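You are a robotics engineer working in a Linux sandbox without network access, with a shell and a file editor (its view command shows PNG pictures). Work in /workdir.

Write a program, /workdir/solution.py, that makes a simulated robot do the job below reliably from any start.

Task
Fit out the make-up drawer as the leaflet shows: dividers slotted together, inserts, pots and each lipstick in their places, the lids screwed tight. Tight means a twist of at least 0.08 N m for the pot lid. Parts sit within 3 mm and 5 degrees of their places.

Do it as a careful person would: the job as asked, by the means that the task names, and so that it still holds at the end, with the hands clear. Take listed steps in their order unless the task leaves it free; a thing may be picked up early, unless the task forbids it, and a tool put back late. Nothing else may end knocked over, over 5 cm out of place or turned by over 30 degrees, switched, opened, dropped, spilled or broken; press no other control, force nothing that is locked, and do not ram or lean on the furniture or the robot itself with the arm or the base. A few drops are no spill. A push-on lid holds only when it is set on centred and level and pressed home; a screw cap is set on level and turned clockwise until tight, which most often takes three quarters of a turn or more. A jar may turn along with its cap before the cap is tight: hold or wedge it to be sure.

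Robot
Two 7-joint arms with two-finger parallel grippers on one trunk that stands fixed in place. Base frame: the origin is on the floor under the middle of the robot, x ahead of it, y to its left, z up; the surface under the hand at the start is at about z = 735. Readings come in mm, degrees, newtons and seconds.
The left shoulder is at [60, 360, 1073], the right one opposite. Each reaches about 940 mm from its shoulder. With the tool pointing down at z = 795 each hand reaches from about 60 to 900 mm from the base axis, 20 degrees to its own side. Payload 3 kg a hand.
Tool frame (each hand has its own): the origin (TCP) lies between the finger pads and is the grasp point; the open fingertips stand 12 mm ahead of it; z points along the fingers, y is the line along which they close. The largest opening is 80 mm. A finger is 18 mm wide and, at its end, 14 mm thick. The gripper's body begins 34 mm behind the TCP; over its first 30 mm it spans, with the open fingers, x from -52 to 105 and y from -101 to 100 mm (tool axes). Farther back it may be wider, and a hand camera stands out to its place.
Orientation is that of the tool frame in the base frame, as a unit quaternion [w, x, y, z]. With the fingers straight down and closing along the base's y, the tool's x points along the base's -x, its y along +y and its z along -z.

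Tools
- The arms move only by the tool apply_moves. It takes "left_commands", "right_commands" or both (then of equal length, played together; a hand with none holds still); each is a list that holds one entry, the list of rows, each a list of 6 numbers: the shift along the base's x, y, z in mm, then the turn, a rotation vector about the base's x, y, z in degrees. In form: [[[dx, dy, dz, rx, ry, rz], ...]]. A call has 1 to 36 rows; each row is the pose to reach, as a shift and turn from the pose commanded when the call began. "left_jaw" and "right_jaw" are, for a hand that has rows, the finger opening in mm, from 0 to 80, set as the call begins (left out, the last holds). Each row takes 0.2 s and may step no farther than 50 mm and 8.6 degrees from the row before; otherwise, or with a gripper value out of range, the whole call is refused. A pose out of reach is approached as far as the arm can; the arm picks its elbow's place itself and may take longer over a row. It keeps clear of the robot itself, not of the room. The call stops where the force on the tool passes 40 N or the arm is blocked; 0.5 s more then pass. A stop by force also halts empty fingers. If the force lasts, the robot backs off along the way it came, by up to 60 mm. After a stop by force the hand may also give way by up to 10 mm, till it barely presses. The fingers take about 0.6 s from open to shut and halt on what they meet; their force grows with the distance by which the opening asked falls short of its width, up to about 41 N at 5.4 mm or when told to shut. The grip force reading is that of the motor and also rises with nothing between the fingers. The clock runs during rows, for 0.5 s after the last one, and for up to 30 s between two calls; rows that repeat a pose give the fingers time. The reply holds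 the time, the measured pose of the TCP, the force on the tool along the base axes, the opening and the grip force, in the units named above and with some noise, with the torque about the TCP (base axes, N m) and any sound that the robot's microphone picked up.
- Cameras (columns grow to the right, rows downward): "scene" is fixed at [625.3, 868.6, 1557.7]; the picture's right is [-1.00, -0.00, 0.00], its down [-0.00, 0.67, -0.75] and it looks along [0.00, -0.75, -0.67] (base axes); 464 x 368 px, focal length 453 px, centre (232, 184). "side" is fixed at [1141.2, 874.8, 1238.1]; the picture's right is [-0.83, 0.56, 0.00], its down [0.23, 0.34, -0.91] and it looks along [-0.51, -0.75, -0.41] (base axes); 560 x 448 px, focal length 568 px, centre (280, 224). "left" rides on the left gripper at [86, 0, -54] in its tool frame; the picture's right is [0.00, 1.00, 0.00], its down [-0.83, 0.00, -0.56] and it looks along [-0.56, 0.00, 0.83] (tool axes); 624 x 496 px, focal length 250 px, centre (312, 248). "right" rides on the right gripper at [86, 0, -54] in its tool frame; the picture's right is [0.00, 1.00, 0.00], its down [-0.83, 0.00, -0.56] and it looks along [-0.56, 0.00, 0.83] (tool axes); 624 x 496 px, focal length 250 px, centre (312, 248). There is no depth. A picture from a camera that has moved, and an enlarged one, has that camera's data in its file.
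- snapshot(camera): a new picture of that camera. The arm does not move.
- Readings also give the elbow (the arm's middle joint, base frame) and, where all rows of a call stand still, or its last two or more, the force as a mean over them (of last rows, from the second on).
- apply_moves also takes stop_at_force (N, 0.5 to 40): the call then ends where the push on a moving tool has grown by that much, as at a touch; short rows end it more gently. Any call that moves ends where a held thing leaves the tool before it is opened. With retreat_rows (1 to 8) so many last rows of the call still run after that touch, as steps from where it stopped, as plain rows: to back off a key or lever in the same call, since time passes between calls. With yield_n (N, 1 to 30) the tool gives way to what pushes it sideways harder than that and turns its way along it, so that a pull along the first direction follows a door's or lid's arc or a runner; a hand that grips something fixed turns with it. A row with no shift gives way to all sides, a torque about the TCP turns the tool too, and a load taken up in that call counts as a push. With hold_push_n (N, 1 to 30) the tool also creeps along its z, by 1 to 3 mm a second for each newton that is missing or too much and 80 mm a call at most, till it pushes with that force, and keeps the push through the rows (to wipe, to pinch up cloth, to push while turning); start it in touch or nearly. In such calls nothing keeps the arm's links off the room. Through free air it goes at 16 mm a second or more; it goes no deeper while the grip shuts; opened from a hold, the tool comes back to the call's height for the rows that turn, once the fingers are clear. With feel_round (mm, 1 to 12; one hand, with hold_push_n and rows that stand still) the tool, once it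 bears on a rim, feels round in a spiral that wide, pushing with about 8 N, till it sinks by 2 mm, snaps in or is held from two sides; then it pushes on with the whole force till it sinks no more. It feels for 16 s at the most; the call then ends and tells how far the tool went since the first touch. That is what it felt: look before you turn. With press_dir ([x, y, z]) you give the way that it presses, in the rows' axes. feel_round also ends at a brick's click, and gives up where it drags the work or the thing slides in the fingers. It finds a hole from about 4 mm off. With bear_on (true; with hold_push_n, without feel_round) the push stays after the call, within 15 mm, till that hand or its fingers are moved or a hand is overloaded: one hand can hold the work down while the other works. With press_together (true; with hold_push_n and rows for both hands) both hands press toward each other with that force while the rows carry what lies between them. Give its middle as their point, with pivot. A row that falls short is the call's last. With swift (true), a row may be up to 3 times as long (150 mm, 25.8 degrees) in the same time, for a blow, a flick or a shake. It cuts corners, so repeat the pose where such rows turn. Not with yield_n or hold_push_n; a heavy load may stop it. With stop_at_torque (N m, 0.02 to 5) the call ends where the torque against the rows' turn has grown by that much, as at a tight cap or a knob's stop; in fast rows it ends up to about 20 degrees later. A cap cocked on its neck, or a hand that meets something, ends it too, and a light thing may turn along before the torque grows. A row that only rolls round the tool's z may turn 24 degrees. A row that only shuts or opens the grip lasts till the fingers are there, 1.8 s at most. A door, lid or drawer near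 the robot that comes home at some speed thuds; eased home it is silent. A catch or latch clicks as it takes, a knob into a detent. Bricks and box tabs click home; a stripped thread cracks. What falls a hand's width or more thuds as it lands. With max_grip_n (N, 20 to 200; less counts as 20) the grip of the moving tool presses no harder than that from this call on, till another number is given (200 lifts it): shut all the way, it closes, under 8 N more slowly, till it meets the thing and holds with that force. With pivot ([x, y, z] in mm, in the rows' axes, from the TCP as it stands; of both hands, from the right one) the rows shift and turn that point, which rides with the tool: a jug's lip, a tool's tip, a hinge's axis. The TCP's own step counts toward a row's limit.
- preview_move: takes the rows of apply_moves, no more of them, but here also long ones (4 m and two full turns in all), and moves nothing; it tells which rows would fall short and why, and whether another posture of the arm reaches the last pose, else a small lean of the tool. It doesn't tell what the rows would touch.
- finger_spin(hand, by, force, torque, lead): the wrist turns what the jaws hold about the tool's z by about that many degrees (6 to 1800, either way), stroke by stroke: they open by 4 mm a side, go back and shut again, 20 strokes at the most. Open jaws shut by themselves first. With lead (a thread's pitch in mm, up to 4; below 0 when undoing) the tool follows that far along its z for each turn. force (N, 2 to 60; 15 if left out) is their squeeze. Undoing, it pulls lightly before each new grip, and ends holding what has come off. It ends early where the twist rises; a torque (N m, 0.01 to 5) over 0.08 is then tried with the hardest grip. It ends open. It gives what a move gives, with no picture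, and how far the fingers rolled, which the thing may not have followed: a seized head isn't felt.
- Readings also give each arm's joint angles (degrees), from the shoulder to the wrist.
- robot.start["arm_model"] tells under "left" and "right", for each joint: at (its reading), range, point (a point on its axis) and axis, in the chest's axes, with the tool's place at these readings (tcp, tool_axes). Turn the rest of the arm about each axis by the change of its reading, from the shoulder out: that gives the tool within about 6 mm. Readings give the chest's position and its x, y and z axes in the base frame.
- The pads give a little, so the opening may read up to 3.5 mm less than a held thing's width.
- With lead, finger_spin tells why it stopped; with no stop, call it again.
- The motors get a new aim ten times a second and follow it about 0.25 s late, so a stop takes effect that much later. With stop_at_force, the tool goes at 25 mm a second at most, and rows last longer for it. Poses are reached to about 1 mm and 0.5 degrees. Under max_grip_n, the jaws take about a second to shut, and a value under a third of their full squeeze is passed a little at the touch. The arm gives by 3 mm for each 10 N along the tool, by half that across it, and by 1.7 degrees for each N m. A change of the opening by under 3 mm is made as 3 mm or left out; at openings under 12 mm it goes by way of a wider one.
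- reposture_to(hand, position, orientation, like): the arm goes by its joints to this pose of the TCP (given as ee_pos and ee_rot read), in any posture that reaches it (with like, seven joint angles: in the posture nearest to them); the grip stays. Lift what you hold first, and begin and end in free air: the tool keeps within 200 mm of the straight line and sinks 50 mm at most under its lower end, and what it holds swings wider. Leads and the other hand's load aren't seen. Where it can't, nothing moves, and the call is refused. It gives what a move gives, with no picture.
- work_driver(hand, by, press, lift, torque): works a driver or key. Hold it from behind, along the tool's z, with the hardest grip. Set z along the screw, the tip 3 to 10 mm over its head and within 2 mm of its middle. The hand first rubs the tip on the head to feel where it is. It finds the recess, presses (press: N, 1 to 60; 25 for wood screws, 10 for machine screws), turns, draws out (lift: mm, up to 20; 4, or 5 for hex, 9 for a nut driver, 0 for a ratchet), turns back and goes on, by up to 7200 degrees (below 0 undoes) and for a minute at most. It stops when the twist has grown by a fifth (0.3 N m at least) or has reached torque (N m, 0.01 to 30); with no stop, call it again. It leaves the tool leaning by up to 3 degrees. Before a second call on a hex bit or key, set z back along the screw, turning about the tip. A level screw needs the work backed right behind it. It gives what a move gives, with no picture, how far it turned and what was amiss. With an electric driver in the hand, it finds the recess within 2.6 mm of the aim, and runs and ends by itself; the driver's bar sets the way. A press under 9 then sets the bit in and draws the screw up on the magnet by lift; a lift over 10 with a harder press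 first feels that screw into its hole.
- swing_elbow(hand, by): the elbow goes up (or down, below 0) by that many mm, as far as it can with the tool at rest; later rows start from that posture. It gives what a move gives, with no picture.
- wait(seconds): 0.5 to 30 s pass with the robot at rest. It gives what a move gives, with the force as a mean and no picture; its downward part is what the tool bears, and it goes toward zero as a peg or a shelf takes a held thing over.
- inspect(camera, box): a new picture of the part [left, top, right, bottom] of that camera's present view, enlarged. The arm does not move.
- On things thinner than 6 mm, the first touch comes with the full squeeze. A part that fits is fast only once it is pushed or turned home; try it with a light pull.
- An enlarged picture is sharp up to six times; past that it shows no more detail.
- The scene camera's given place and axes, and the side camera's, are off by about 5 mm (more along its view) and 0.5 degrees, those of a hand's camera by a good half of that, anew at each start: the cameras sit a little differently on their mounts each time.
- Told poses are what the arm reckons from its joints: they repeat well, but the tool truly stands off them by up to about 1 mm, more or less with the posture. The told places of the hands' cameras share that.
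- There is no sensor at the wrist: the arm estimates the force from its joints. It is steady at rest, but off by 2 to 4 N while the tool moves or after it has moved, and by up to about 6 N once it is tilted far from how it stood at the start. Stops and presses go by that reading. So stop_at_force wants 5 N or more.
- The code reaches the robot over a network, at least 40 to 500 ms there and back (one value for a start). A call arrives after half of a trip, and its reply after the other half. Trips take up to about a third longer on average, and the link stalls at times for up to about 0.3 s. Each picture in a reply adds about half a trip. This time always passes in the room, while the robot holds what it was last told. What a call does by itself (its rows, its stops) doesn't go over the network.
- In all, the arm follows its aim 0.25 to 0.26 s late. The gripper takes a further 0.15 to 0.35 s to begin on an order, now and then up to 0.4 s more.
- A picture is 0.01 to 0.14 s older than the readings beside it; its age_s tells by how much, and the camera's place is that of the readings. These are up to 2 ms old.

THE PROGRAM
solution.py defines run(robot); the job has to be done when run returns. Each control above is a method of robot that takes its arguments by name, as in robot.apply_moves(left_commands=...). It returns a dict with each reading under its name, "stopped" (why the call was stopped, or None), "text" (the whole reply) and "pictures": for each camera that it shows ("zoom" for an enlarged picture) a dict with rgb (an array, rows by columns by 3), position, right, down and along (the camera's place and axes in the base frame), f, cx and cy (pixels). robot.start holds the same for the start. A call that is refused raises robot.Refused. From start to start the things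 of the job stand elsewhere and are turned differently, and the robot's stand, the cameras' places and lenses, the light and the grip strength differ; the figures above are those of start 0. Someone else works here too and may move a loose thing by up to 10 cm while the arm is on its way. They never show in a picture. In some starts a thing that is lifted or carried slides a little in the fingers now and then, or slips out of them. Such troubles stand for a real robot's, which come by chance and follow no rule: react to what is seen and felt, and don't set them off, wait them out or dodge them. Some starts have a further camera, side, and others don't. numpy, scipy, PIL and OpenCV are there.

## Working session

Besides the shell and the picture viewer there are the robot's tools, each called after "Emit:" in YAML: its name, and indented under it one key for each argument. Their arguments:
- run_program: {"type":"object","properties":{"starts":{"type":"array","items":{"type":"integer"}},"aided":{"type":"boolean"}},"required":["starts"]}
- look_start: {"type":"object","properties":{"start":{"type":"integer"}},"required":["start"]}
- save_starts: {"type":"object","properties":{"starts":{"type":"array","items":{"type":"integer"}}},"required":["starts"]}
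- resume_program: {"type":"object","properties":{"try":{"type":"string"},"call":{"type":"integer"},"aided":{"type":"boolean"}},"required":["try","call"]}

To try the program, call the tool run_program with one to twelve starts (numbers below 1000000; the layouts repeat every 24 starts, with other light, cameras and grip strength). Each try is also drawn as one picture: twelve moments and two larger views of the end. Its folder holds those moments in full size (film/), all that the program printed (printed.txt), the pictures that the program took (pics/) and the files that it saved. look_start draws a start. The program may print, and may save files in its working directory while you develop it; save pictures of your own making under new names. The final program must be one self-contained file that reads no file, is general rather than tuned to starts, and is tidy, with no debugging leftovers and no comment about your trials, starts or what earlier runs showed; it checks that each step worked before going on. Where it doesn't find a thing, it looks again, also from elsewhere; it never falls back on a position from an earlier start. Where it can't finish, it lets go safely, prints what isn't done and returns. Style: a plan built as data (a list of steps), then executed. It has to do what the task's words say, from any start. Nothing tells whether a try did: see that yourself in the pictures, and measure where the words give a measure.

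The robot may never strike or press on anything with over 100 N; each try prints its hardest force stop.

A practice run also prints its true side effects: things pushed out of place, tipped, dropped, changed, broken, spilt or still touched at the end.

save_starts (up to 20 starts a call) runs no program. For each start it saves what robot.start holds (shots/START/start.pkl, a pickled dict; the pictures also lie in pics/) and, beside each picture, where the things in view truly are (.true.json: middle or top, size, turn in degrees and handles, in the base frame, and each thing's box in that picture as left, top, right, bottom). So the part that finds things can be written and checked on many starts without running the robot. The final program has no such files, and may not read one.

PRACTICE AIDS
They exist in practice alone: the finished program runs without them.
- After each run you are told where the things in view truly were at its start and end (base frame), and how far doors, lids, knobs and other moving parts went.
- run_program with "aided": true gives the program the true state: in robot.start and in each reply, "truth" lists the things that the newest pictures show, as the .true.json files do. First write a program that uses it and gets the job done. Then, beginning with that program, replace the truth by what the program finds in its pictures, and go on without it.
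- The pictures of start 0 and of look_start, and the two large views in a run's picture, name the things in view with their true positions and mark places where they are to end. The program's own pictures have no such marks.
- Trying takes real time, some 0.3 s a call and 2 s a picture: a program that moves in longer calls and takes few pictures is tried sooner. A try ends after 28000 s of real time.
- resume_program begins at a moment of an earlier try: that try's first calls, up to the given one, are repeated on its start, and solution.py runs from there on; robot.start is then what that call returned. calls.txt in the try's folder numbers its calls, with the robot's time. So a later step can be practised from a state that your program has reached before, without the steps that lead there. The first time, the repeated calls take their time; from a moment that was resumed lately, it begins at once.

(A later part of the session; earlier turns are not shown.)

```bash
cd /workdir; ls -la --time-style=full-iso runs/073_start59 | head -20; ls -la --time-style=full-iso runs/073_start6*/printed.txt; tail -5 runs/073_start59/calls.txt | cut -c1-300; tail -40 runs/073_start59/log.txt | cut -c1-220; cat runs/073_start59/printed.txt | tail -20 | cut -c1-200
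```

```text
total 1688
drwxr-xr-x   4 agent agent    4096 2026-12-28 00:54:30.627604067 +0000 .
drwxr-xr-x 167 agent agent    4096 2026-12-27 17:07:16.830421649 +0000 ..
-rw-r--r--   1 agent agent   25174 1970-01-01 00:00:00.000000000 +0000 calls.txt
drwxr-xr-x   2 agent agent    4096 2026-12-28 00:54:30.427604059 +0000 film
-rw-r--r--   1 agent agent 1485171 1970-01-01 00:00:00.000000000 +0000 film.png
-rw-r--r--   1 agent agent   36173 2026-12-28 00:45:26.419581114 +0000 log.txt
drwxr-xr-x   2 agent agent   20480 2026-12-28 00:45:21.684076973 +0000 pics
-rw-r--r--   1 agent agent     328 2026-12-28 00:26:35.355533407 +0000 printed.txt
-rw-r--r--   1 agent agent  131860 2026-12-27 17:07:16.838421649 +0000 solution.py
-rw-r--r-- 1 agent agent   53 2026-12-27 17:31:48.187120923 +0000 runs/073_start60/printed.txt
-rw-r--r-- 1 agent agent 1315 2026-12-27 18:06:20.662571121 +0000 runs/073_start61/printed.txt
-rw-r--r-- 1 agent agent   53 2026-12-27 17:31:27.728317790 +0000 runs/073_start62/printed.txt
-rw-r--r-- 1 agent agent  109 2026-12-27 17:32:40.400347749 +0000 runs/073_start63/printed.txt
-rw-r--r-- 1 agent agent  163 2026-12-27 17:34:02.434489370 +0000 runs/073_start64/printed.txt
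-rw-r--r-- 1 agent agent   53 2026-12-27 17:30:04.031209585 +0000 runs/073_start65/printed.txt
-rw-r--r-- 1 agent agent 1650 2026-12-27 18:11:04.006583072 +0000 runs/073_start66/printed.txt
1071 2375.2 s apply_moves
1072 2375.3 s inspect
1073 2375.4 s preview_move
1074 2379.1 s apply_moves
1075 2379.2 s inspect
[962/277]   watch [('lid', 0.85, 66), ('lid', 0.84, 73)]
[964/278] relook lid [-0.5   0.19  0.    0.    0.   -0.  ] 0.95 74
[965/278] grip lid [-0.6   0.59 -0.41 -0.04 -0.18 -0.19]
[972/278] elbow left [216.  637.1 997.1] [ 275.   554.1 1224. ]
[974/278] meeting [440.  60. 930.] [-0.14 -0.98  0.11] [-0.15  0.98  0.12]
[976/280] load SLID [-0.2  -0.08  0.79 -0.04 -0.01 -0.08] 0.98 0.66 [-0.93 -0.1   1.04 -0.05  0.24 -0.09] 0.98 0.67 135 38.8
[981/281] offered [-0.18  1.45 -2.08  1.32 -0.88 -0.02] 0.94 105
[983/282] offered [ 0.75  0.2  -0.74 -1.59  0.58  0.03] 0.99 104
[984/282] grip lid [-0.82  0.42 -0.07 -0.21  0.09 -0.22]
[988/282]   short left [ -7.57 -13.43 -20.93] [ 12.64 -39.91 -22.31]
[989/282]   short left [ -7.78 -67.36 -78.44] [  46.4 -165.   -92.9]
[990/282]   short left [ -6.81 -65.66 -77.06] [  47.1 -160.4  -91.2]
[990/282] UNWIND left
[996/284] load SLID [ 0.76  0.13 -0.22 -0.24  0.13 -0.02] 0.91 0.52 [ 0.65  0.13 -0.15 -0.23  0.21 -0.02] 0.9 0.52 208 39.1
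[1006/284] meeting [560. -60. 930.] [0.49 0.87 0.01] [-0.49 -0.87 -0.01]
[1008/286] load SLID [ 0.25 -0.07 -0.14 -0.03 -0.06  0.  ] 0.85 0.54 [ 0.29 -0.07 -0.16 -0.03 -0.09  0.  ] 0.86 0.54 208 39.1
[1011/286] elbow left [ 357.1  496.1 1071.9] [ 369.   420.  1159.9]
[1013/287] offered [ 0.02 -0.96 -1.37 -0.2  -0.1   0.  ] 0.92 64
[1015/288] offered [ 0.58 -0.43 -0.77 -0.1   0.32 -0.  ] 0.94 62
[1016/288] grip lid [-0.92 -0.02 -0.06  0.    0.17 -0.13]
[1023/290] load SLID [-0.04 -0.09 -0.15  0.12  0.16 -0.05] 0.98 0.67 [-0.02 -0.09 -0.16  0.12  0.16 -0.05] 0.98 0.67 124 39.1
[1025/290] elbow left [ 363.   366.  1195.1] [ 363.   366.  1195.1]
[1028/292] load  [ 0.21 -0.06  0.02 -0.07 -0.04 -0.03] 0.99 0.65 124 39.1
[1032/294] load  [-0.06 -0.02  0.1  -0.    0.06 -0.01] 1. 0.65 124 39.1
[1032/294] miss [ 0.45  0.09 -0.02 -0.05 -0.03 -0.28] [-0.39  0.24 -0.24] 3
[1033/294] down 1.41 [-0.25  0.68  1.41  0.04 -0.07 -0.29] [ 0.1 -1.3 -0.3]
[1035/294] nudge lid [ 11.9  -21.99   0.  ]
[1038/294] elbow left [ 277.9  594.9 1136.1] [ 235.8  378.  1347.1]
[1043/294]    stopped: stopped in row 6 (left hand): the force on the tool passed its limit at 40 N (the readings are from after the stop); the commanded pose is now the measured one
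[1043/294] rub left 0 0 6 off [-4.4   9.39] [-0.3 -0.5 -1.8]
[1044/294] TROUBLE back left lid the lid has not got to its place
[1045/294] #### STEP 17 back left lid fit_in cpu 25104 MB 532 26358
[1048/295] host drawer [ 0.31  0.34 -0.29 -0.02 -0.01 -0.06] 0.77 1445
[1051/295] elbow left [ 150.   496.1 1355.9] [ 105.   418.  1391.1]
[1058/298]   watch [('lid', 0.96, 211)]
[1058/298] sought lid 0.94 219 tilt 0 lean 0 [-7.38 11.92  7.3 ] in drawer [  97.28 -184.86    7.52] in rack [-219.87 -327.18    6.68]
[1058/298] nudge lid [  3.74 -24.72   0.  ]
[1064/298] rub left 0 0 6 off [0.76 1.52] [-0.8  2.9  7.1]
[1075/301]   watch []
[1075/301] sought lid 0.88 200 tilt 0 lean 0 [0.33 4.77 7.3 ] in drawer [-167.8  -132.38    7.56] in rack [-92.94 -89.19   6.77]
ring pad: not where it was: ring pad
back left lid: the lid has not got to its place
back left lid: the lid has not got to its place
back left lid: the lid has not got to its place
back left lid: the left arm was stopped on its way
back left lid: the lid has not got to its place
back left lid: the lid has not got to its place
```

```bash
cd /workdir; cat src/i_plan.py src/e_arm.py; cat x_dev.py x_run.py
```

```text
# ---------------------------------------------------------------- the plan, in the leaflet's order

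# needs: the parts that have to be in their places before the step.
Step = namedtuple('Step', 'action part needs kind place', defaults=((), None, None))
ATTEMPTS = 10


def grooves(x, y, yaw, aside, drop=0):
    return Place('drawer', frame(x, y, FLOOR, yaw), RIM, aside, drop)


def cell(x, y):
    return Place('drawer', frame(x, y, FLOOR), GRID, (-2.5 * np.sign(x) * (abs(x) > 90), -2.5 * np.sign(y)))


def hole(x, y):
    return Place('lipstick stand', frame(x, y, 12 if y > 0 else 6), 40 if y > 0 else 33)


def closing(pot, lid, place):
    """The steps that close a pot in its place."""
    return [Step(Job.fit_in, lid, [pot], LID, Place(pot, frame(z=LID_RESTING), POT_HEIGHT)),
            *[Step(action, lid, [lid], LID, place) for action in (Job.screw_down, Job.tighten, Job.square_up)]]


LONGS = {'back long divider': 32, 'front long divider': -32}
SHORTS = {'left short divider': -64, 'middle short divider': 0, 'right short divider': 64}
INSERTS = ((CADDY, -32, -64), (PAD, 32, 0), (STAND, -32, 64))
LIPSTICKS = ((RED, -13.5, -13.5), (ORANGE, 13.5, -13.5), (BLACK, -13.5, 13.5), (BLUE, 13.5, 13.5))
CORNERS = {'back left': (-96, 64), 'back right': (96, 64), 'front left': (-96, -64), 'front right': (96, -64)}
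PLAN = [
    Step(Job.survey_table, 'drawer'),
    *[Step(Job.fit_in, part, ['drawer'], LONG, grooves(0, y, 0, (0, 8))) for part, y in LONGS.items()],
    # A short divider is let go just before the notches interlock, so that it can find its own way into them.
    *[Step(Job.fit_in, part, LONGS, SHORT, grooves(x, 0, 90, (8, 0), 15)) for part, x in SHORTS.items()],
    *[Step(Job.fit_in, kind.name, SHORTS, kind, cell(x, y)) for kind, x, y in INSERTS],
    *[Step(Job.fit_in, kind.name, [STAND.name], kind, hole(x, y)) for kind, x, y in LIPSTICKS],
    *[Step(Job.fit_in, f'{corner} pot', SHORTS, POT, cell(*xy)) for corner, xy in CORNERS.items()],
    *[step for corner, xy in CORNERS.items() for step in closing(f'{corner} pot', f'{corner} lid', cell(*xy))],
    Step(Job.look_over, 'drawer', ['drawer']),
]


def run(robot):
    job, attempts = Job(robot), [0] * len(PLAN)
    while True:
        left = [k for k, step in enumerate(PLAN) if (step.action, step.part) not in job.done]
        ready = [k for k in left if attempts[k] < ATTEMPTS and all(part in job.parts for part in PLAN[k].needs)]
        if not ready:
            break
        job.attempt(PLAN[ready[0]], attempts[ready[0]] > 0)
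        attempts[ready[0]] += 1
    for arm in job.arms:
        with suppress(Trouble, robot.Refused):
            job.park(arm)
    print('Not done: ' + ', '.join(dict.fromkeys(PLAN[k].part for k in left)) if left else 'The drawer is fitted out.')


# ---------------------------------------------------------------- one arm

class Trouble(Exception):
    """Something went wrong that a fresh attempt may mend."""


class FellShort(Trouble):
    """An arm did not get to a pose from the posture that it was in."""


class Arm:
    """An arm with its gripper and camera. pose and width are its newest readings.

    Each move ends a little beside the place that was asked for. stray is the mean of that over the last moves.
    The places that come with the pictures lie a little beside those of the readings. bias tells by how much."""

    camera = twist([86, 0, -54, 0, -34.25, 0]) @ frame(yaw=90)

    def __init__(self, robot, side):
        self.robot, self.side = robot, side
        self.sign = 1 if side == 'left' else -1
        model = robot.start['arm_model'][side]
        self.shoulder = np.add(robot.start['chest position'], model['point'][1])
        self.roll_range, self.easy_joints = model['range'][6], model['at']
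        self.parking = tool_pose(346, 525 * self.sign, 1100, 0)
        self.note(robot.start)
        self.lens = View(robot.snapshot(camera=side)['pictures'][side])
        self.mount, self.white = np.eye(4), 210.0
        self.stray, self.moves, self.bias, self.looks = np.zeros(3), 0, np.zeros(3), 0

    def note(self, reply):
        w, x, y, z = reply[self.side + '_ee_rot']
        self.pose = np.eye(4)
        self.pose[:3, :3], self.pose[:3, 3] = Rotation.from_quat([x, y, z, w]).as_matrix(), reply[self.side + '_ee_pos']
        self.width = reply[self.side + '_gripper_width']
        self.force = np.array(reply[self.side + '_wrist_force'])  # DEV
        self.elbow = np.array(reply[self.side + '_elbow'])
        return reply['stopped']

    @property
    def aim(self):
        return frame(*-self.stray) @ self.pose

    @property
    def body(self):
        return [(hand_shape(round(self.width), True), self.pose)]

    def posture(self, tool):
        """The wrist's distance from the shoulder, the arm's azimuth and the last joint's angle for a tool pose."""
        axis = tool[:3, 2]
        flange = tool[:3, 3] - 207 * axis - self.shoulder
        outward = flange - (flange @ axis) * axis
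        middle = np.mean(self.roll_range)
        roll = middle + wrap(self.sign * (heading_of(tool) - bearing(flange)) - middle)
        return norm(flange - 88 * outward / norm(outward)), bearing(flange), roll

    def strain(self, tool, margin=0):
        """Zero for an easy pose, rising toward the arm's limits, infinite beyond them."""
        stretch, azimuth, roll = self.posture(tool)
        spare = min(roll - self.roll_range[0], self.roll_range[1] - roll) - margin
        if not 188 < stretch < 708 or spare < 12 or self.sign * azimuth < margin / 2 - 80 or norm(tool[:2, 3]) < 230:
            return np.inf
        return max(0, stretch - 660) / 20 + max(0, 290 - stretch) / 20 + max(0, 45 - spare) / 10

    def strain_below(self, tool):
        """The worst strain on the way down to a pose."""
        return max(self.strain(tool), self.strain(at_height(tool, TABLE + 150)))

    def line(self, a, b, step=45.0, turn=8.0):
        """Poses from a straight to b, eased at both ends, turning the way that the last joint can."""
        (_, azimuth_a, roll_a), (_, azimuth_b, roll_b) = self.posture(a), self.posture(b)
        swing = azimuth_b - azimuth_a + self.sign * (roll_b - roll_a)
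        rest = untwist(inv(frame(yaw=swing) @ a) @ b) * [0, 0, 0, 1, 1, 1]
        shift = b[:3, 3] - a[:3, 3]
        count = int(max(norm(shift) / step, (abs(swing) + norm(rest)) / turn) + 0.5) + 1
        poses = []
        for t in np.r_[(np.arange(count) + 0.5) / count, 1]:
            poses.append(frame(yaw=t * swing) @ a @ twist(t * rest))
            poses[-1][:3, 3] = a[:3, 3] + t * shift
        return poses

    def commands(self, poses):
        rows, last = [], np.zeros(3)
        for pose in poses:
            turn = untwist(pose @ inv(self.pose))[3:]
            last = min(turn, turn * (1 - 360 / max(norm(turn), 1e-6)), key=lambda t: norm(t - last))
            rows.append(np.r_[pose[:3, 3] - self.aim[:3, 3], last].round(3).tolist())
        return {self.side + '_commands': [rows]}

    def reaches(self, waypoints):
        poses = [p for a, b in zip([self.pose] + waypoints, waypoints) for p in self.line(a, b, 2000, 120)]
        return 'every row is in reach' in self.robot.preview_move(**self.commands(poses[:36]))['text']

    def play(self, poses, jaw=None, **options):
        """Run through the poses, a row each. Tells why it was stopped, if it was."""
        if jaw is not None:
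            options[self.side + '_jaw'] = float(jaw)
        stopped = self.note(self.robot.apply_moves(**self.commands(poses), **options))
        stray = self.pose[:3, 3] - poses[-1][:3, 3]
        self.moves = 1 if stopped or norm(stray) > 1.6 else min(self.moves + 1, 6)
        self.stray = stray * (1 - 1 / self.moves)
        if stopped and 'left the tool' in stopped:
            raise Trouble(f'something slipped out of the {self.side} hand')
        return stopped

    def go(self, target, step=45.0, jaw=None):
        """Move through free air."""
        for _ in range(3):
            poses = self.line(self.pose, target, step) + [target]
            for part in np.array_split(poses, len(poses) // 21 + 1):
                if self.play(part, jaw):
                    raise Trouble(f'the {self.side} arm was stopped on its way')
                if norm(self.pose[:3, 3] - part[-1][:3, 3]) > 3 or norm(untwist(self.pose @ inv(part[-1]))[3:]) > 2:
                    log('  short', self.side, untwist(self.pose @ inv(part[-1]))[3:], self.pose[:3, 3] - part[-1][:3, 3])
                    break
            else:
                return
        raise FellShort(f'the {self.side} arm fell short')

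    def raise_elbow(self):
        """Bring the elbow back up if turning the hand has swung it far out."""
        azimuth = self.posture(self.pose)[1]
        if abs(apply(inv(frame(*self.shoulder, azimuth)), self.elbow)[1]) > 150:
            before = self.elbow  # DEV
            self.note(self.robot.swing_elbow(hand=self.side, by=300))
            log('elbow', self.side, before, self.elbow)

    def unwind(self):
        """Go as near to the parking spot as can be, and take up an easy posture there."""
        spot = self.parking
        for target in (at_height(self.pose, spot[2, 3]), spot):
            with suppress(FellShort):
                self.go(target)
        x, y, z, w = Rotation.from_matrix(spot[:3, :3]).as_quat()
        self.note(self.robot.reposture_to(hand=self.side, position=spot[:3, 3].tolist(), orientation=[w, x, y, z],
                                          like=self.easy_joints))

    def feel(self, target, force=7.0, step=4.0, start=None):
        """Move slowly until something is touched. Tells whether it was."""
        step = max(step, norm(target[:3, 3] - self.pose[:3, 3]) / 30)
        poses = self.line(self.aim if start is None else start, target, step, 2.0)
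        return bool(self.play(poses, stop_at_force=force))

    def jaws(self, opening):
        self.play([self.aim] * 5, opening)
        return self.width

    def look(self, points=None):
        """A picture from the hand, enlarged on the points if there are any."""
        size = np.array(self.lens.rgb.shape[1::-1])
        low, high = np.zeros(2), size
        if points is not None:
            uv = self.lens.project(apply(self.lens.told @ inv(self.pose @ self.camera @ self.mount), points))
            low, high = np.clip([uv.min(0), uv.max(0)], 0, size)
            half = size * np.clip(((high - low + 12) / size).max(), 1 / 6, 1) / 2
            middle = np.clip((low + high) / 2, half, size - half)
            low, high = middle - half, middle + half
        if (high - low)[0] < 0.9 * size[0]:
            box = np.rint(np.r_[low, high]).astype(int).tolist()
            picture = self.robot.inspect(camera=self.side, box=box)['pictures']['zoom']
        else:
            picture = self.robot.snapshot(camera=self.side)['pictures'][self.side]
        self.looks += 1
        self.bias += (picture['position'] - (self.pose @ self.camera)[:3, 3] - self.bias) / self.looks
        view = View({**picture, 'position': picture['position'] - self.bias}, self.mount, self.white)
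        self.pose = view.told @ inv(self.camera)
        view.blockers.append((hand_shape(round(self.width)), self.pose))
        return view

    def aimed(self, target, height, heading, pitch):
        """The tool pose at a height from which the camera looks at a point."""
        tool = tool_pose(0, 0, height, heading, pitch)
        camera = tool @ self.camera
        hit = camera[:3, 3] + camera[:3, 2] * (target[2] - camera[2, 3]) / camera[2, 2]
        return frame(*(target[:2] - hit[:2])) @ tool
import resource, pickle, time, traceback, base64
LOG=open('log.txt','w'); REC=[]; CALLS=[0]
def log(*a):
    f=lambda x: np.array2string(np.asarray(x,float),precision=2,suppress_small=True,max_line_width=200) if isinstance(x,(np.ndarray,float,np.floating)) else str(x)
    LOG.write(f'[{CALLS[0]}/{len(REC)}] '+' '.join(f(x) for x in a)+'\n'); LOG.flush()
class Counting:
    def __init__(s,r): s._r=r; s.start=r.start; s.Refused=r.Refused
    def __getattr__(s,n):
        g=getattr(s._r,n)
        def call(**k):
            CALLS[0]+=1; r=g(**k)
            if not isinstance(r,dict): return r
            if r.get('stopped') and 'as was asked' not in str(r['stopped']): log('   stopped:',str(r['stopped'])[:160])
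            for key in r:
                if 'sound' in key or 'heard' in key: log('   sound:',r[key])
            s.last=r
            for line in str(r['text'] if isinstance(r,dict) else '').splitlines():
                if any(w in line.lower() for w in ('sound','heard','microphone','crack','thud','click')): log('   TEXT:',line[:200])
            return r
        return call
SCENE=[None]
def state_of(sc):
    idx=lambda c: c.side if isinstance(c,Arm) else sc.things.index(c) if c in sc.things else None
    return dict(things=[(t.kind.name,t.local,idx(t.carrier)) for t in sc.things],gripped=[getattr(t,'gripped',None) for t in sc.things],done=[(a.__name__,p) for a,p in getattr(sc,'done',())],parts={n:sc.things.index(t) for n,t in getattr(sc,'parts',{}).items() if t in sc.things},extra={k:getattr(sc,k,None) for k in ('table','rack_home')},arms=[dict(mount=a.mount,white=a.white,camera=a.camera,bias=a.bias.copy(),looks=a.looks,shoulder=a.shoulder,roll_range=a.roll_range,pose=a.pose,width=a.width) for a in sc.arms])
_look=Arm.look
def look(self,points=None):
    v=_look(self,points)
    REC.append(dict(jpg=cv2.imencode('.jpg',v.rgb,[1,97])[1],told=v.told,pose=v.pose,white=v.white,f=v.focal,centre=v.centre,tool=self.pose,width=self.width,side=self.side,call=CALLS[0],state=state_of(SCENE[0]) if SCENE[0] else None)); return v
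Arm.look=look
MARKS={}
def mark(sc,name): MARKS[name]=(CALLS[0],state_of(sc)); log('== mark',name)
def restore(cls,robot,st):
    sc=cls.__new__(cls); sc.robot=robot; sc.arms=[]; sc.things=[]
    for side,d in zip(('left','right'),st['arms']):
        a=Arm.__new__(Arm); a.robot=robot; a.side=side; a.sign=1 if side=='left' else -1; a.bias=np.zeros(3); a.looks=0; a.__dict__.update(d); a.bias=a.bias.copy(); del a.__dict__['camera']; a.parking=tool_pose(346,525*a.sign,1100,0); a.easy_joints=[10,-17,8,135,3,62,17]; a.stray=np.zeros(3); a.moves=0
        if robot is not None:
            r=robot.wait(seconds=0.5); a.note(r); a.lens=View(robot.snapshot(camera=side)['pictures'][side])
        sc.arms.append(a)
    K={k.name:k for k in globals().values() if isinstance(k,Kind)}
    for n,l,c in st['things']: sc.add(K[n],l)
    for t,(n,l,c) in zip(sc.things,st['things']):
        t.carrier=None if c is None else sc.arms[c=='right'] if isinstance(c,str) else sc.things[c]; t.local=l
    one=lambda k: next((t for t in sc.things if t.kind is k),None)
    sc.drawer,sc.leaflet,sc.rack=one(DRAWER),one(LEAFLET),one(RACK)
    sc.seats={s.part:s.place.pose for s in PLAN if s.action is Job.fit_in}; sc.missing=[]; sc.parts={n:sc.things[i] for n,i in st.get('parts',{}).items()}; sc.__dict__.update(st.get('extra',{}))
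    for t,g in zip(sc.things,st.get('gripped',[])): t.gripped=g
    sc.done={(getattr(Job,a.replace("centre","square_up")),p) for a,p in st.get('done',[])}
    return sc
def dump(): pickle.dump(dict(rec=REC,marks=MARKS),open('rec.pkl','wb'))
def pitch_of(tool): return np.degrees(np.arctan2(-tool[2, 0], -tool[2, 2]))
def run(robot):
    t0=time.time(); G=globals(); left=[]
    try:
        job=restore(Job,Counting(robot),STATE) if 'STATE' in G else Job(Counting(robot)); SCENE[0]=job
        attempts=[0]*len(PLAN)
        if 'STATE' in G and not job.done: job.done={(s.action,s.part) for s in PLAN[:FIRST]}
        while True:
            left=[k for k,step in enumerate(PLAN[:G.get('LAST',99)]) if (step.action,step.part) not in job.done]
            ready=[k for k in left if attempts[k]<G.get("TRIES",8) and all(part in job.parts for part in PLAN[k].needs)]
            if not ready: break
            n=ready[0]; attempts[n]+=1
            if attempts[n]==1: mark(job,f's{n}')
            log('#### STEP',n,PLAN[n].part,PLAN[n].action.__name__,'cpu',round(time.process_time()),'MB',resource.getrusage(0).ru_maxrss//1024,round(time.time()-t0))
            job.attempt(PLAN[n],attempts[n]>1)
        mark(job,'end')
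        for arm in job.arms: job.park(arm)
    except Exception: log(traceback.format_exc()); print('CRASH')
    print('left',left,'calls',CALLS[0],'pics',len(REC),'time',round(time.time()-t0),'cpu',round(time.process_time()),'MB',resource.getrusage(0).ru_maxrss//1024); dump()
```

```bash
cd /workdir; grep "#### STEP" runs/073_start59/log.txt | cut -c1-120; grep -n -A70 "STEP 17" runs/073_start59/log.txt | head -150 | cut -c1-170
```

```text
[2/0] #### STEP 0 drawer survey_table cpu 0 MB 104 1
[84/23] #### STEP 1 back long divider fit_in cpu 29 MB 339 129
[117/32] #### STEP 2 front long divider fit_in cpu 32 MB 339 173
[148/41] #### STEP 3 left short divider fit_in cpu 37 MB 339 212
[177/50] #### STEP 4 middle short divider fit_in cpu 41 MB 339 248
[209/59] #### STEP 5 right short divider fit_in cpu 45 MB 339 289
[238/68] #### STEP 6 pin caddy fit_in cpu 50 MB 339 327
[264/79] #### STEP 7 ring pad fit_in cpu 57 MB 339 361
[271/82] #### STEP 7 ring pad fit_in cpu 59 MB 339 368
[313/99] #### STEP 8 lipstick stand fit_in cpu 80 MB 365 436
[365/117] #### STEP 9 red lipstick fit_in cpu 123 MB 365 546
[393/129] #### STEP 10 orange lipstick fit_in cpu 125 MB 365 570
[417/139] #### STEP 11 black lipstick fit_in cpu 128 MB 365 593
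[446/151] #### STEP 12 blue lipstick fit_in cpu 131 MB 365 621
[475/164] #### STEP 13 back left pot fit_in cpu 135 MB 365 647
[502/175] #### STEP 14 back right pot fit_in cpu 142 MB 365 681
[530/186] #### STEP 15 front left pot fit_in cpu 148 MB 365 716
[558/197] #### STEP 16 front right pot fit_in cpu 154 MB 365 754
[585/208] #### STEP 17 back left lid fit_in cpu 160 MB 365 787
[645/217] #### STEP 17 back left lid fit_in cpu 4472 MB 434 5266
[716/230] #### STEP 17 back left lid fit_in cpu 8583 MB 498 9442
[787/243] #### STEP 17 back left lid fit_in cpu 12906 MB 522 13845
[849/255] #### STEP 17 back left lid fit_in cpu 16516 MB 522 17530
[911/265] #### STEP 17 back left lid fit_in cpu 20684 MB 528 21758
[1045/294] #### STEP 17 back left lid fit_in cpu 25104 MB 532 26358
336:[585/208] #### STEP 17 back left lid fit_in cpu 160 MB 365 787
337-[585/208] nudge lid [ 12.5  -21.65   0.  ]
338-[592/208]    stopped: stopped in row 3 (left hand): the force on the tool passed its limit at 40 N (the readings are from after the stop); the commanded pose is now t
339-[592/208] rub left 0 0 6 off [-9.6  18.55] [-0.2 -1.6 -1.8]
340-[603/211]   watch [('lid', 0.93, 220), ('lid', 0.81, 218)]
341-[603/211] sought lid 0.95 219 tilt 0 lean 0 [-9.83 18.6   7.3 ] in drawer [  19.69 -201.43    7.1 ] in rack [-214.73 -246.68    6.68]
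342-[603/211] nudge lid [ 12.5  -21.65   0.  ]
343-[609/211]    stopped: stopped in row 3 (left hand): the force on the tool passed its limit at 40 N (the readings are from after the stop); the commanded pose is now t
344-[609/211] rub left 0 0 6 off [-10.6   20.55] [ 0.9 -1.1 -1.2]
345-[620/214]   watch [('lid', 0.75, 176), ('lid', 0.95, 145), ('lid', 0.87, 219)]
346-[620/214] sought lid 0.92 219 tilt 0 lean 0 [-11.59  20.7    7.3 ] in drawer [ -54.37 -215.26    7.07] in rack [-206.45 -171.8     6.68]
347-[620/214] nudge lid [ 12.5  -21.65   0.  ]
348-[626/214]    stopped: stopped in row 3 (left hand): the force on the tool passed its limit at 40 N (the readings are from after the stop); the commanded pose is now t
349-[626/214] rub left 0 0 6 off [-11.1   19.55] [ 0.4 -1.2 -1.3]
350-[637/217]   watch [('lid', 0.94, 221), ('lid', 0.96, 172)]
351-[637/217] sought lid 0.95 220 tilt 0 lean 0 [-11.01  20.97   7.3 ] in drawer [  96.46 -212.64    7.19] in rack [-247.75 -316.89    6.65]
352-[637/217] nudge lid [ 12.5  -21.65   0.  ]
353-[643/217]    stopped: stopped in row 6 (left hand): the force on the tool passed its limit at 40 N (the readings are from after the stop); the commanded pose is now t
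354-[643/217] rub left 0 0 6 off [-4.9  11.65] [-0.1 -1.1 -2.8]
355-[644/217] TROUBLE back left lid the lid has not got to its place
356:[645/217] #### STEP 17 back left lid fit_in cpu 4472 MB 434 5266
357-[648/218] host drawer [ 0.14  1.01  0.15 -0.01 -0.01  0.01] 0.78 1445
358-[657/221]   watch [('lid', 0.75, 189)]
359-[657/221] sought lid 0.94 219 tilt 0 lean 0 [-6.55 13.51  7.3 ] in drawer [-202.44 -224.9     7.14] in rack [-172.32  -28.44    6.7 ]
360-[657/221] nudge lid [ 11.01 -22.45   0.  ]
361-[663/221] rub left 0 0 6 off [0.39 1.25] [-0.5  1.8  4.4]
362-[674/224]   watch [('lid', 0.93, 220), ('lid', 0.85, 216)]
363-[674/224] sought lid 0.94 219 tilt 0 lean 0 [-0.39  6.65  7.3 ] in drawer [  21.37 -183.52    7.12] in rack [-197.56 -254.64    6.69]
364-[674/224] nudge lid [ 12.82 -21.46   0.  ]
365-[680/224]    stopped: stopped in row 5 (left hand): the force on the tool passed its limit at 40 N (the readings are from after the stop); the commanded pose is now t
366-[680/224] rub left 0 0 6 off [-6.62 10.86] [-1.4 -4.1  3.2]
367-[691/227]   watch [('lid', 0.76, 177), ('lid', 0.92, 147), ('lid', 0.91, 215)]
368-[691/227] sought lid 0.94 219 tilt 0 lean 0 [-6.47 14.79  7.3 ] in drawer [ -55.19 -207.08    7.13] in rack [-197.93 -174.54    6.69]
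369-[691/227] nudge lid [ 13.55 -21.01   0.  ]
370-[697/227]    stopped: stopped in row 2 (left hand): the force on the tool passed its limit at 40 N (the readings are from after the stop); the commanded pose is now t
371-[697/227] rub left 0 0 6 off [-12.55  20.21] [-0.6 -2.  -2.6]
372-[708/230]   watch [('lid', 0.97, 219), ('lid', 0.94, 169)]
373-[708/230] sought lid 0.94 217 tilt 0 lean 0 [-12.93  20.3    7.3 ] in drawer [  96.27 -212.73    7.11] in rack [-247.22 -317.87    6.65]
374-[708/230] nudge lid [  4.09 -24.66   0.  ]
375-[714/230] rub left 0 0 6 off [1.11 1.06] [1.  2.1 4.4]
376-[715/230] TROUBLE back left lid the lid has not got to its place
377:[716/230] #### STEP 17 back left lid fit_in cpu 8583 MB 498 9442
378-[719/231] host drawer [-0.13 -0.32  0.19 -0.02 -0.01 -0.  ] 0.78 1463
379-[728/234]   watch [('lid', 0.77, 199)]
380-[728/234] sought lid 0.94 219 tilt 0 lean 0 [0.73 4.1  7.3 ] in drawer [-192.95 -205.65    7.04] in rack [-156.74  -42.83    6.71]
381-[728/234] nudge lid [ 13.94 -20.76   0.  ]
382-[734/234]    stopped: stopped in row 8 (left hand): the force on the tool passed its limit at 40 N (the readings are from after the stop); the commanded pose is now t
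383-[734/234] rub left 0 0 6 off [-2.04  5.06] [-2.4 -3.4  1.6]
384-[745/237]   watch [('lid', 0.95, 219), ('lid', 0.79, 217)]
385-[745/237] sought lid 0.96 219 tilt 0 lean 0 [-3.84  9.01  7.3 ] in drawer [  21.17 -167.71    7.03] in rack [-182.68 -258.73    6.7 ]
386-[745/237] nudge lid [ 17.76 -17.59   0.  ]
387-[751/237]    stopped: stopped in row 7 (left hand): the force on the tool passed its limit at 40 N (the readings are from after the stop); the commanded pose is now t
388-[751/237] rub left 0 0 6 off [-3.36  6.09] [ 0.1 -2.7 -2. ]
389-[762/240]   watch [('lid', 0.77, 151), ('lid', 0.94, 193), ('lid', 0.88, 219)]
390-[762/240] sought lid 0.93 218 tilt 0 lean 0 [-6.58  8.23  7.3 ] in drawer [ -57.74 -192.44    7.03] in rack [-183.4  -176.04    6.7 ]
391-[762/240] nudge lid [ 17.64 -17.71   0.  ]
392-[768/240]    stopped: stopped in row 4 (left hand): the force on the tool passed its limit at 40 N (the readings are from after the stop); the commanded pose is now t
393-[768/240] rub left 0 0 6 off [-12.64  12.81] [-0.3 -1.4 -1.5]
394-[779/243]   watch [('lid', 0.96, 221), ('lid', 0.96, 165)]
395-[779/243] sought lid 0.96 220 tilt 0 lean 0 [-13.34  13.59   7.3 ] in drawer [  95.71 -206.49    7.01] in rack [-241.45 -318.78    6.66]
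396-[779/243] nudge lid [  7.75 -23.77   0.  ]
397-[785/243] rub left 0 0 6 off [-0.15  0.97] [-1.5  1.3  6.7]
398-[786/243] TROUBLE back left lid the lid has not got to its place
399:[787/243] #### STEP 17 back left lid fit_in cpu 12906 MB 522 13845
400-[790/244] host drawer [ 0.08  0.08  0.01 -0.01 -0.    0.02] 0.78 1451
401-[799/247]   watch [('lid', 0.69, 215)]
402-[799/247] sought lid 0.93 220 tilt 0 lean 0 [-1.23  6.28  7.3 ] in drawer [-187.01 -188.03    7.29] in rack [-141.53  -53.79    6.73]
403-[799/247] nudge lid [24.98 -1.08  0.  ]
404-[801/247] elbow left [-133.1  494.  1300.1] [ -73.8  303.6 1366.1]
405-[808/247] rub right 7 0 6 off [-0.68  0.48] [-4.7 -1.3  8. ]
406-[821/250]   watch [('lid', 0.95, 219), ('lid', 0.72, 215), ('lid', 0.86, 57)]
407-[821/250] sought lid 0.86 187 tilt 0 lean 0 [-6.67  0.77  7.3 ] in drawer [   7.11 -155.92    7.27] in rack [-167.04 -248.89    6.71]
408-[821/250] nudge lid [-10.89 -22.5    0.  ]
409-[829/250] rub right 7 0 6 off [-0.01  1.3 ] [1.4 1.4 6.5]
410-[842/253]   watch [('lid', 0.93, 220), ('lid', 0.81, 216)]
411-[842/253] sought lid 0.89 205 tilt 0 lean 0 [1.25 3.33 7.3 ] in drawer [  26.74 -147.25    7.27] in rack [-164.43 -270.19    6.72]
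412-[843/253] way lid left cost 0. at [-0.   -7.84 17.59] pitch 28 stretch [417] 49. None None
413-[843/253] chain 19.95 [('left', array([0., 0., 1.]), array([-0., -8., 18.]), 28), ('right', array([ 0.,  0., -1.]), array([-0.,  0.,  2.]), 0), ('left', array([0., 0.
414-[846/254] relook lid [ 0.06 -0.84  0.   -0.   -0.   -0.  ] 0.99 73
415-[847/255]   watch [('lid', 0.94, 72), ('lid', 1.0, 58)]
416-[848/255]    stopped: stopped in row 4 (left hand): the force on the tool passed its limit at 40 N (the readings are from after the stop); the commanded pose is now t
417-[848/255] TROUBLE back left lid the left arm was stopped on its way
418:[849/255] #### STEP 17 back left lid fit_in cpu 16516 MB 522 17530
419-[852/256] host drawer [ 0.54  0.42  0.18 -0.   -0.02 -0.12] 0.78 1451
420-[852/256] nudge lid [ 18.69 -16.61   0.  ]
421-[858/256] rub left 0 0 6 off [0.41 0.41] [-2.1  1.2  5.3]
422-[869/259]   watch [('lid', 0.76, 122), ('lid', 0.94, 203), ('lid', 0.75, 193)]
423-[869/259] sought lid 0.93 219 tilt 0 lean 0 [-3.18  2.9   7.3 ] in drawer [ -61.29 -172.61    7.13] in rack [-162.72 -178.91    6.71]
424-[869/259] nudge lid [ 15.71 -19.45   0.  ]
425-[875/259]    stopped: stopped in row 5 (left hand): the force on the tool passed its limit at 40 N (the readings are from after the stop); the commanded pose is now t
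426-[875/259] rub left 0 0 6 off [-7.71 11.95] [ 0.4 -2.1 -0.9]
427-[886/262]   watch [('lid', 0.94, 212), ('lid', 0.99, 144)]
428-[886/262] sought lid 0.96 220 tilt 0 lean 0 [-9.6  14.95  7.3 ] in drawer [  93.61 -199.47    7.08] in rack [-233.6  -319.23    6.67]
429-[886/262] nudge lid [  6.44 -24.16   0.  ]
430-[892/262] rub left 0 0 6 off [-0.04  0.36] [1.7 3.  4.3]
431-[903/265]   watch [('lid', 0.75, 213)]
432-[903/265] sought lid 0.93 219 tilt 0 lean 0 [-1.11  5.25  7.3 ] in drawer [-179.28 -170.85    7.17] in rack [-126.62  -66.36    6.74]
433-[903/265] nudge lid [ 15.81 -19.37   0.  ]
434-[909/265]    stopped: stopped in row 7 (left hand): the force on the tool passed its limit at 40 N (the readings are from after the stop); the commanded pose is now t
435-[909/265] rub left 0 0 6 off [-4.11  5.37] [-1.1 -2.2  3.4]
436-[910/265] TROUBLE back left lid the lid has not got to its place
437:[911/265] #### STEP 17 back left lid fit_in cpu 20684 MB 528 21758
438-[914/266] host drawer [-0.18 -0.1  -0.22 -0.03 -0.03  0.01] 0.79 1448
439-[923/269]   watch [('lid', 0.73, 191), ('lid', 0.84, 114), ('lid', 0.97, 211)]
440-[923/269] sought lid 0.95 219 tilt 0 lean 0 [-5.78  8.13  7.3 ] in drawer [ -61.76 -157.46    7.48] in rack [-147.97 -182.52    6.73]
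441-[923/269] nudge lid [ 13.68 -20.93   0.  ]
442-[929/269]    stopped: stopped in row 3 (left hand): the force on the tool passed its limit at 40 N (the readings are from after the stop); the commanded pose is now t
443-[929/269] rub left 0 0 6 off [-10.58  16.33] [ 0.3 -1.2 -2.7]
444-[940/272]   watch [('lid', 0.94, 211), ('lid', 0.96, 137)]
445-[940/272] sought lid 0.95 219 tilt 0 lean 0 [-11.65  17.28   7.3 ] in drawer [  94.51 -195.27    7.37] in rack [-229.5  -321.1     6.67]
446-[940/272] nudge lid [ 14.25 -20.54   0.  ]
447-[946/272] rub left 0 0 6 off [-0.05  1.64] [-1.8  0.7  6.8]
448-[957/275]   watch [('lid', 0.64, 213)]
449-[957/275] sought lid 0.94 219 tilt 0 lean 0 [-2.56  3.16  7.3 ] in drawer [-177.13 -149.88    7.55] in rack [-107.14  -74.46    6.75]
450-[958/275] way lid left cost 0. at [ 5.07 -5.07 17.21] pitch 21 stretch [466] 49. None None
451-[958/275] chain 18.95 [('left', array([0., 0., 1.]), array([ 5., -5., 17.]), 21), ('right', array([ 0.,  0., -1.]), array([0., 0., 2.]), 0), ('left', array([0., 0., 1
452-[961/276] relook lid [ 0.73 -0.7   0.   -0.   -0.    0.  ] 0.93 74
453-[962/277]   watch [('lid', 0.85, 66), ('lid', 0.84, 73)]
454-[964/278] relook lid [-0.5   0.19  0.    0.    0.   -0.  ] 0.95 74
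455-[965/278] grip lid [-0.6   0.59 -0.41 -0.04 -0.18 -0.19]
456-[972/278] elbow left [216.  637.1 997.1] [ 275.   554.1 1224. ]
457-[974/278] meeting [440.  60. 930.] [-0.14 -0.98  0.11] [-0.15  0.98  0.12]
458-[976/280] load SLID [-0.2  -0.08  0.79 -0.04 -0.01 -0.08] 0.98 0.66 [-0.93 -0.1   1.04 -0.05  0.24 -0.09] 0.98 0.67 135 38.8
459-[981/281] offered [-0.18  1.45 -2.08  1.32 -0.88 -0.02] 0.94 105
460-[983/282] offered [ 0.75  0.2  -0.74 -1.59  0.58  0.03] 0.99 104
461-[984/282] grip lid [-0.82  0.42 -0.07 -0.21  0.09 -0.22]
462-[988/282]   short left [ -7.57 -13.43 -20.93] [ 12.64 -39.91 -22.31]
463-[989/282]   short left [ -7.78 -67.36 -78.44] [  46.4 -165.   -92.9]
464-[990/282]   short left [ -6.81 -65.66 -77.06] [  47.1 -160.4  -91.2]
465-[990/282] UNWIND left
466-[996/284] load SLID [ 0.76  0.13 -0.22 -0.24  0.13 -0.02] 0.91 0.52 [ 0.65  0.13 -0.15 -0.23  0.21 -0.02] 0.9 0.52 208 39.1
467-[1006/284] meeting [560. -60. 930.] [0.49 0.87 0.01] [-0.49 -0.87 -0.01]
468-[1008/286] load SLID [ 0.25 -0.07 -0.14 -0.03 -0.06  0.  ] 0.85 0.54 [ 0.29 -0.07 -0.16 -0.03 -0.09  0.  ] 0.86 0.54 208 39.1
469-[1011/286] elbow left [ 357.1  496.1 1071.9] [ 369.   420.  1159.9]
470-[1013/287] offered [ 0.02 -0.96 -1.37 -0.2  -0.1   0.  ] 0.92 64
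471-[1015/288] offered [ 0.58 -0.43 -0.77 -0.1   0.32 -0.  ] 0.94 62
472-[1016/288] grip lid [-0.92 -0.02 -0.06  0.    0.17 -0.13]
473-[1023/290] load SLID [-0.04 -0.09 -0.15  0.12  0.16 -0.05] 0.98 0.67 [-0.02 -0.09 -0.16  0.12  0.16 -0.05] 0.98 0.67 124 39.1
474-[1025/290] elbow left [ 363.   366.  1195.1] [ 363.   366.  1195.1]
475-[1028/292] load  [ 0.21 -0.06  0.02 -0.07 -0.04 -0.03] 0.99 0.65 124 39.1
476-[1032/294] load  [-0.06 -0.02  0.1  -0.    0.06 -0.01] 1. 0.65 124 39.1
477-[1032/294] miss [ 0.45  0.09 -0.02 -0.05 -0.03 -0.28] [-0.39  0.24 -0.24] 3
478-[1033/294] down 1.41 [-0.25  0.68  1.41  0.04 -0.07 -0.29] [ 0.1 -1.3 -0.3]
479-[1035/294] nudge lid [ 11.9  -21.99   0.  ]
480-[1038/294] elbow left [ 277.9  594.9 1136.1] [ 235.8  378.  1347.1]
481-[1043/294]    stopped: stopped in row 6 (left hand): the force on the tool passed its limit at 40 N (the readings are from after the stop); the commanded pose is now 
482-[1043/294] rub left 0 0 6 off [-4.4   9.39] [-0.3 -0.5 -1.8]
483-[1044/294] TROUBLE back left lid the lid has not got to its place
484:[1045/294] #### STEP 17 back left lid fit_in cpu 25104 MB 532 26358
485-[1048/295] host drawer [ 0.31  0.34 -0.29 -0.02 -0.01 -0.06] 0.77 1445
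```

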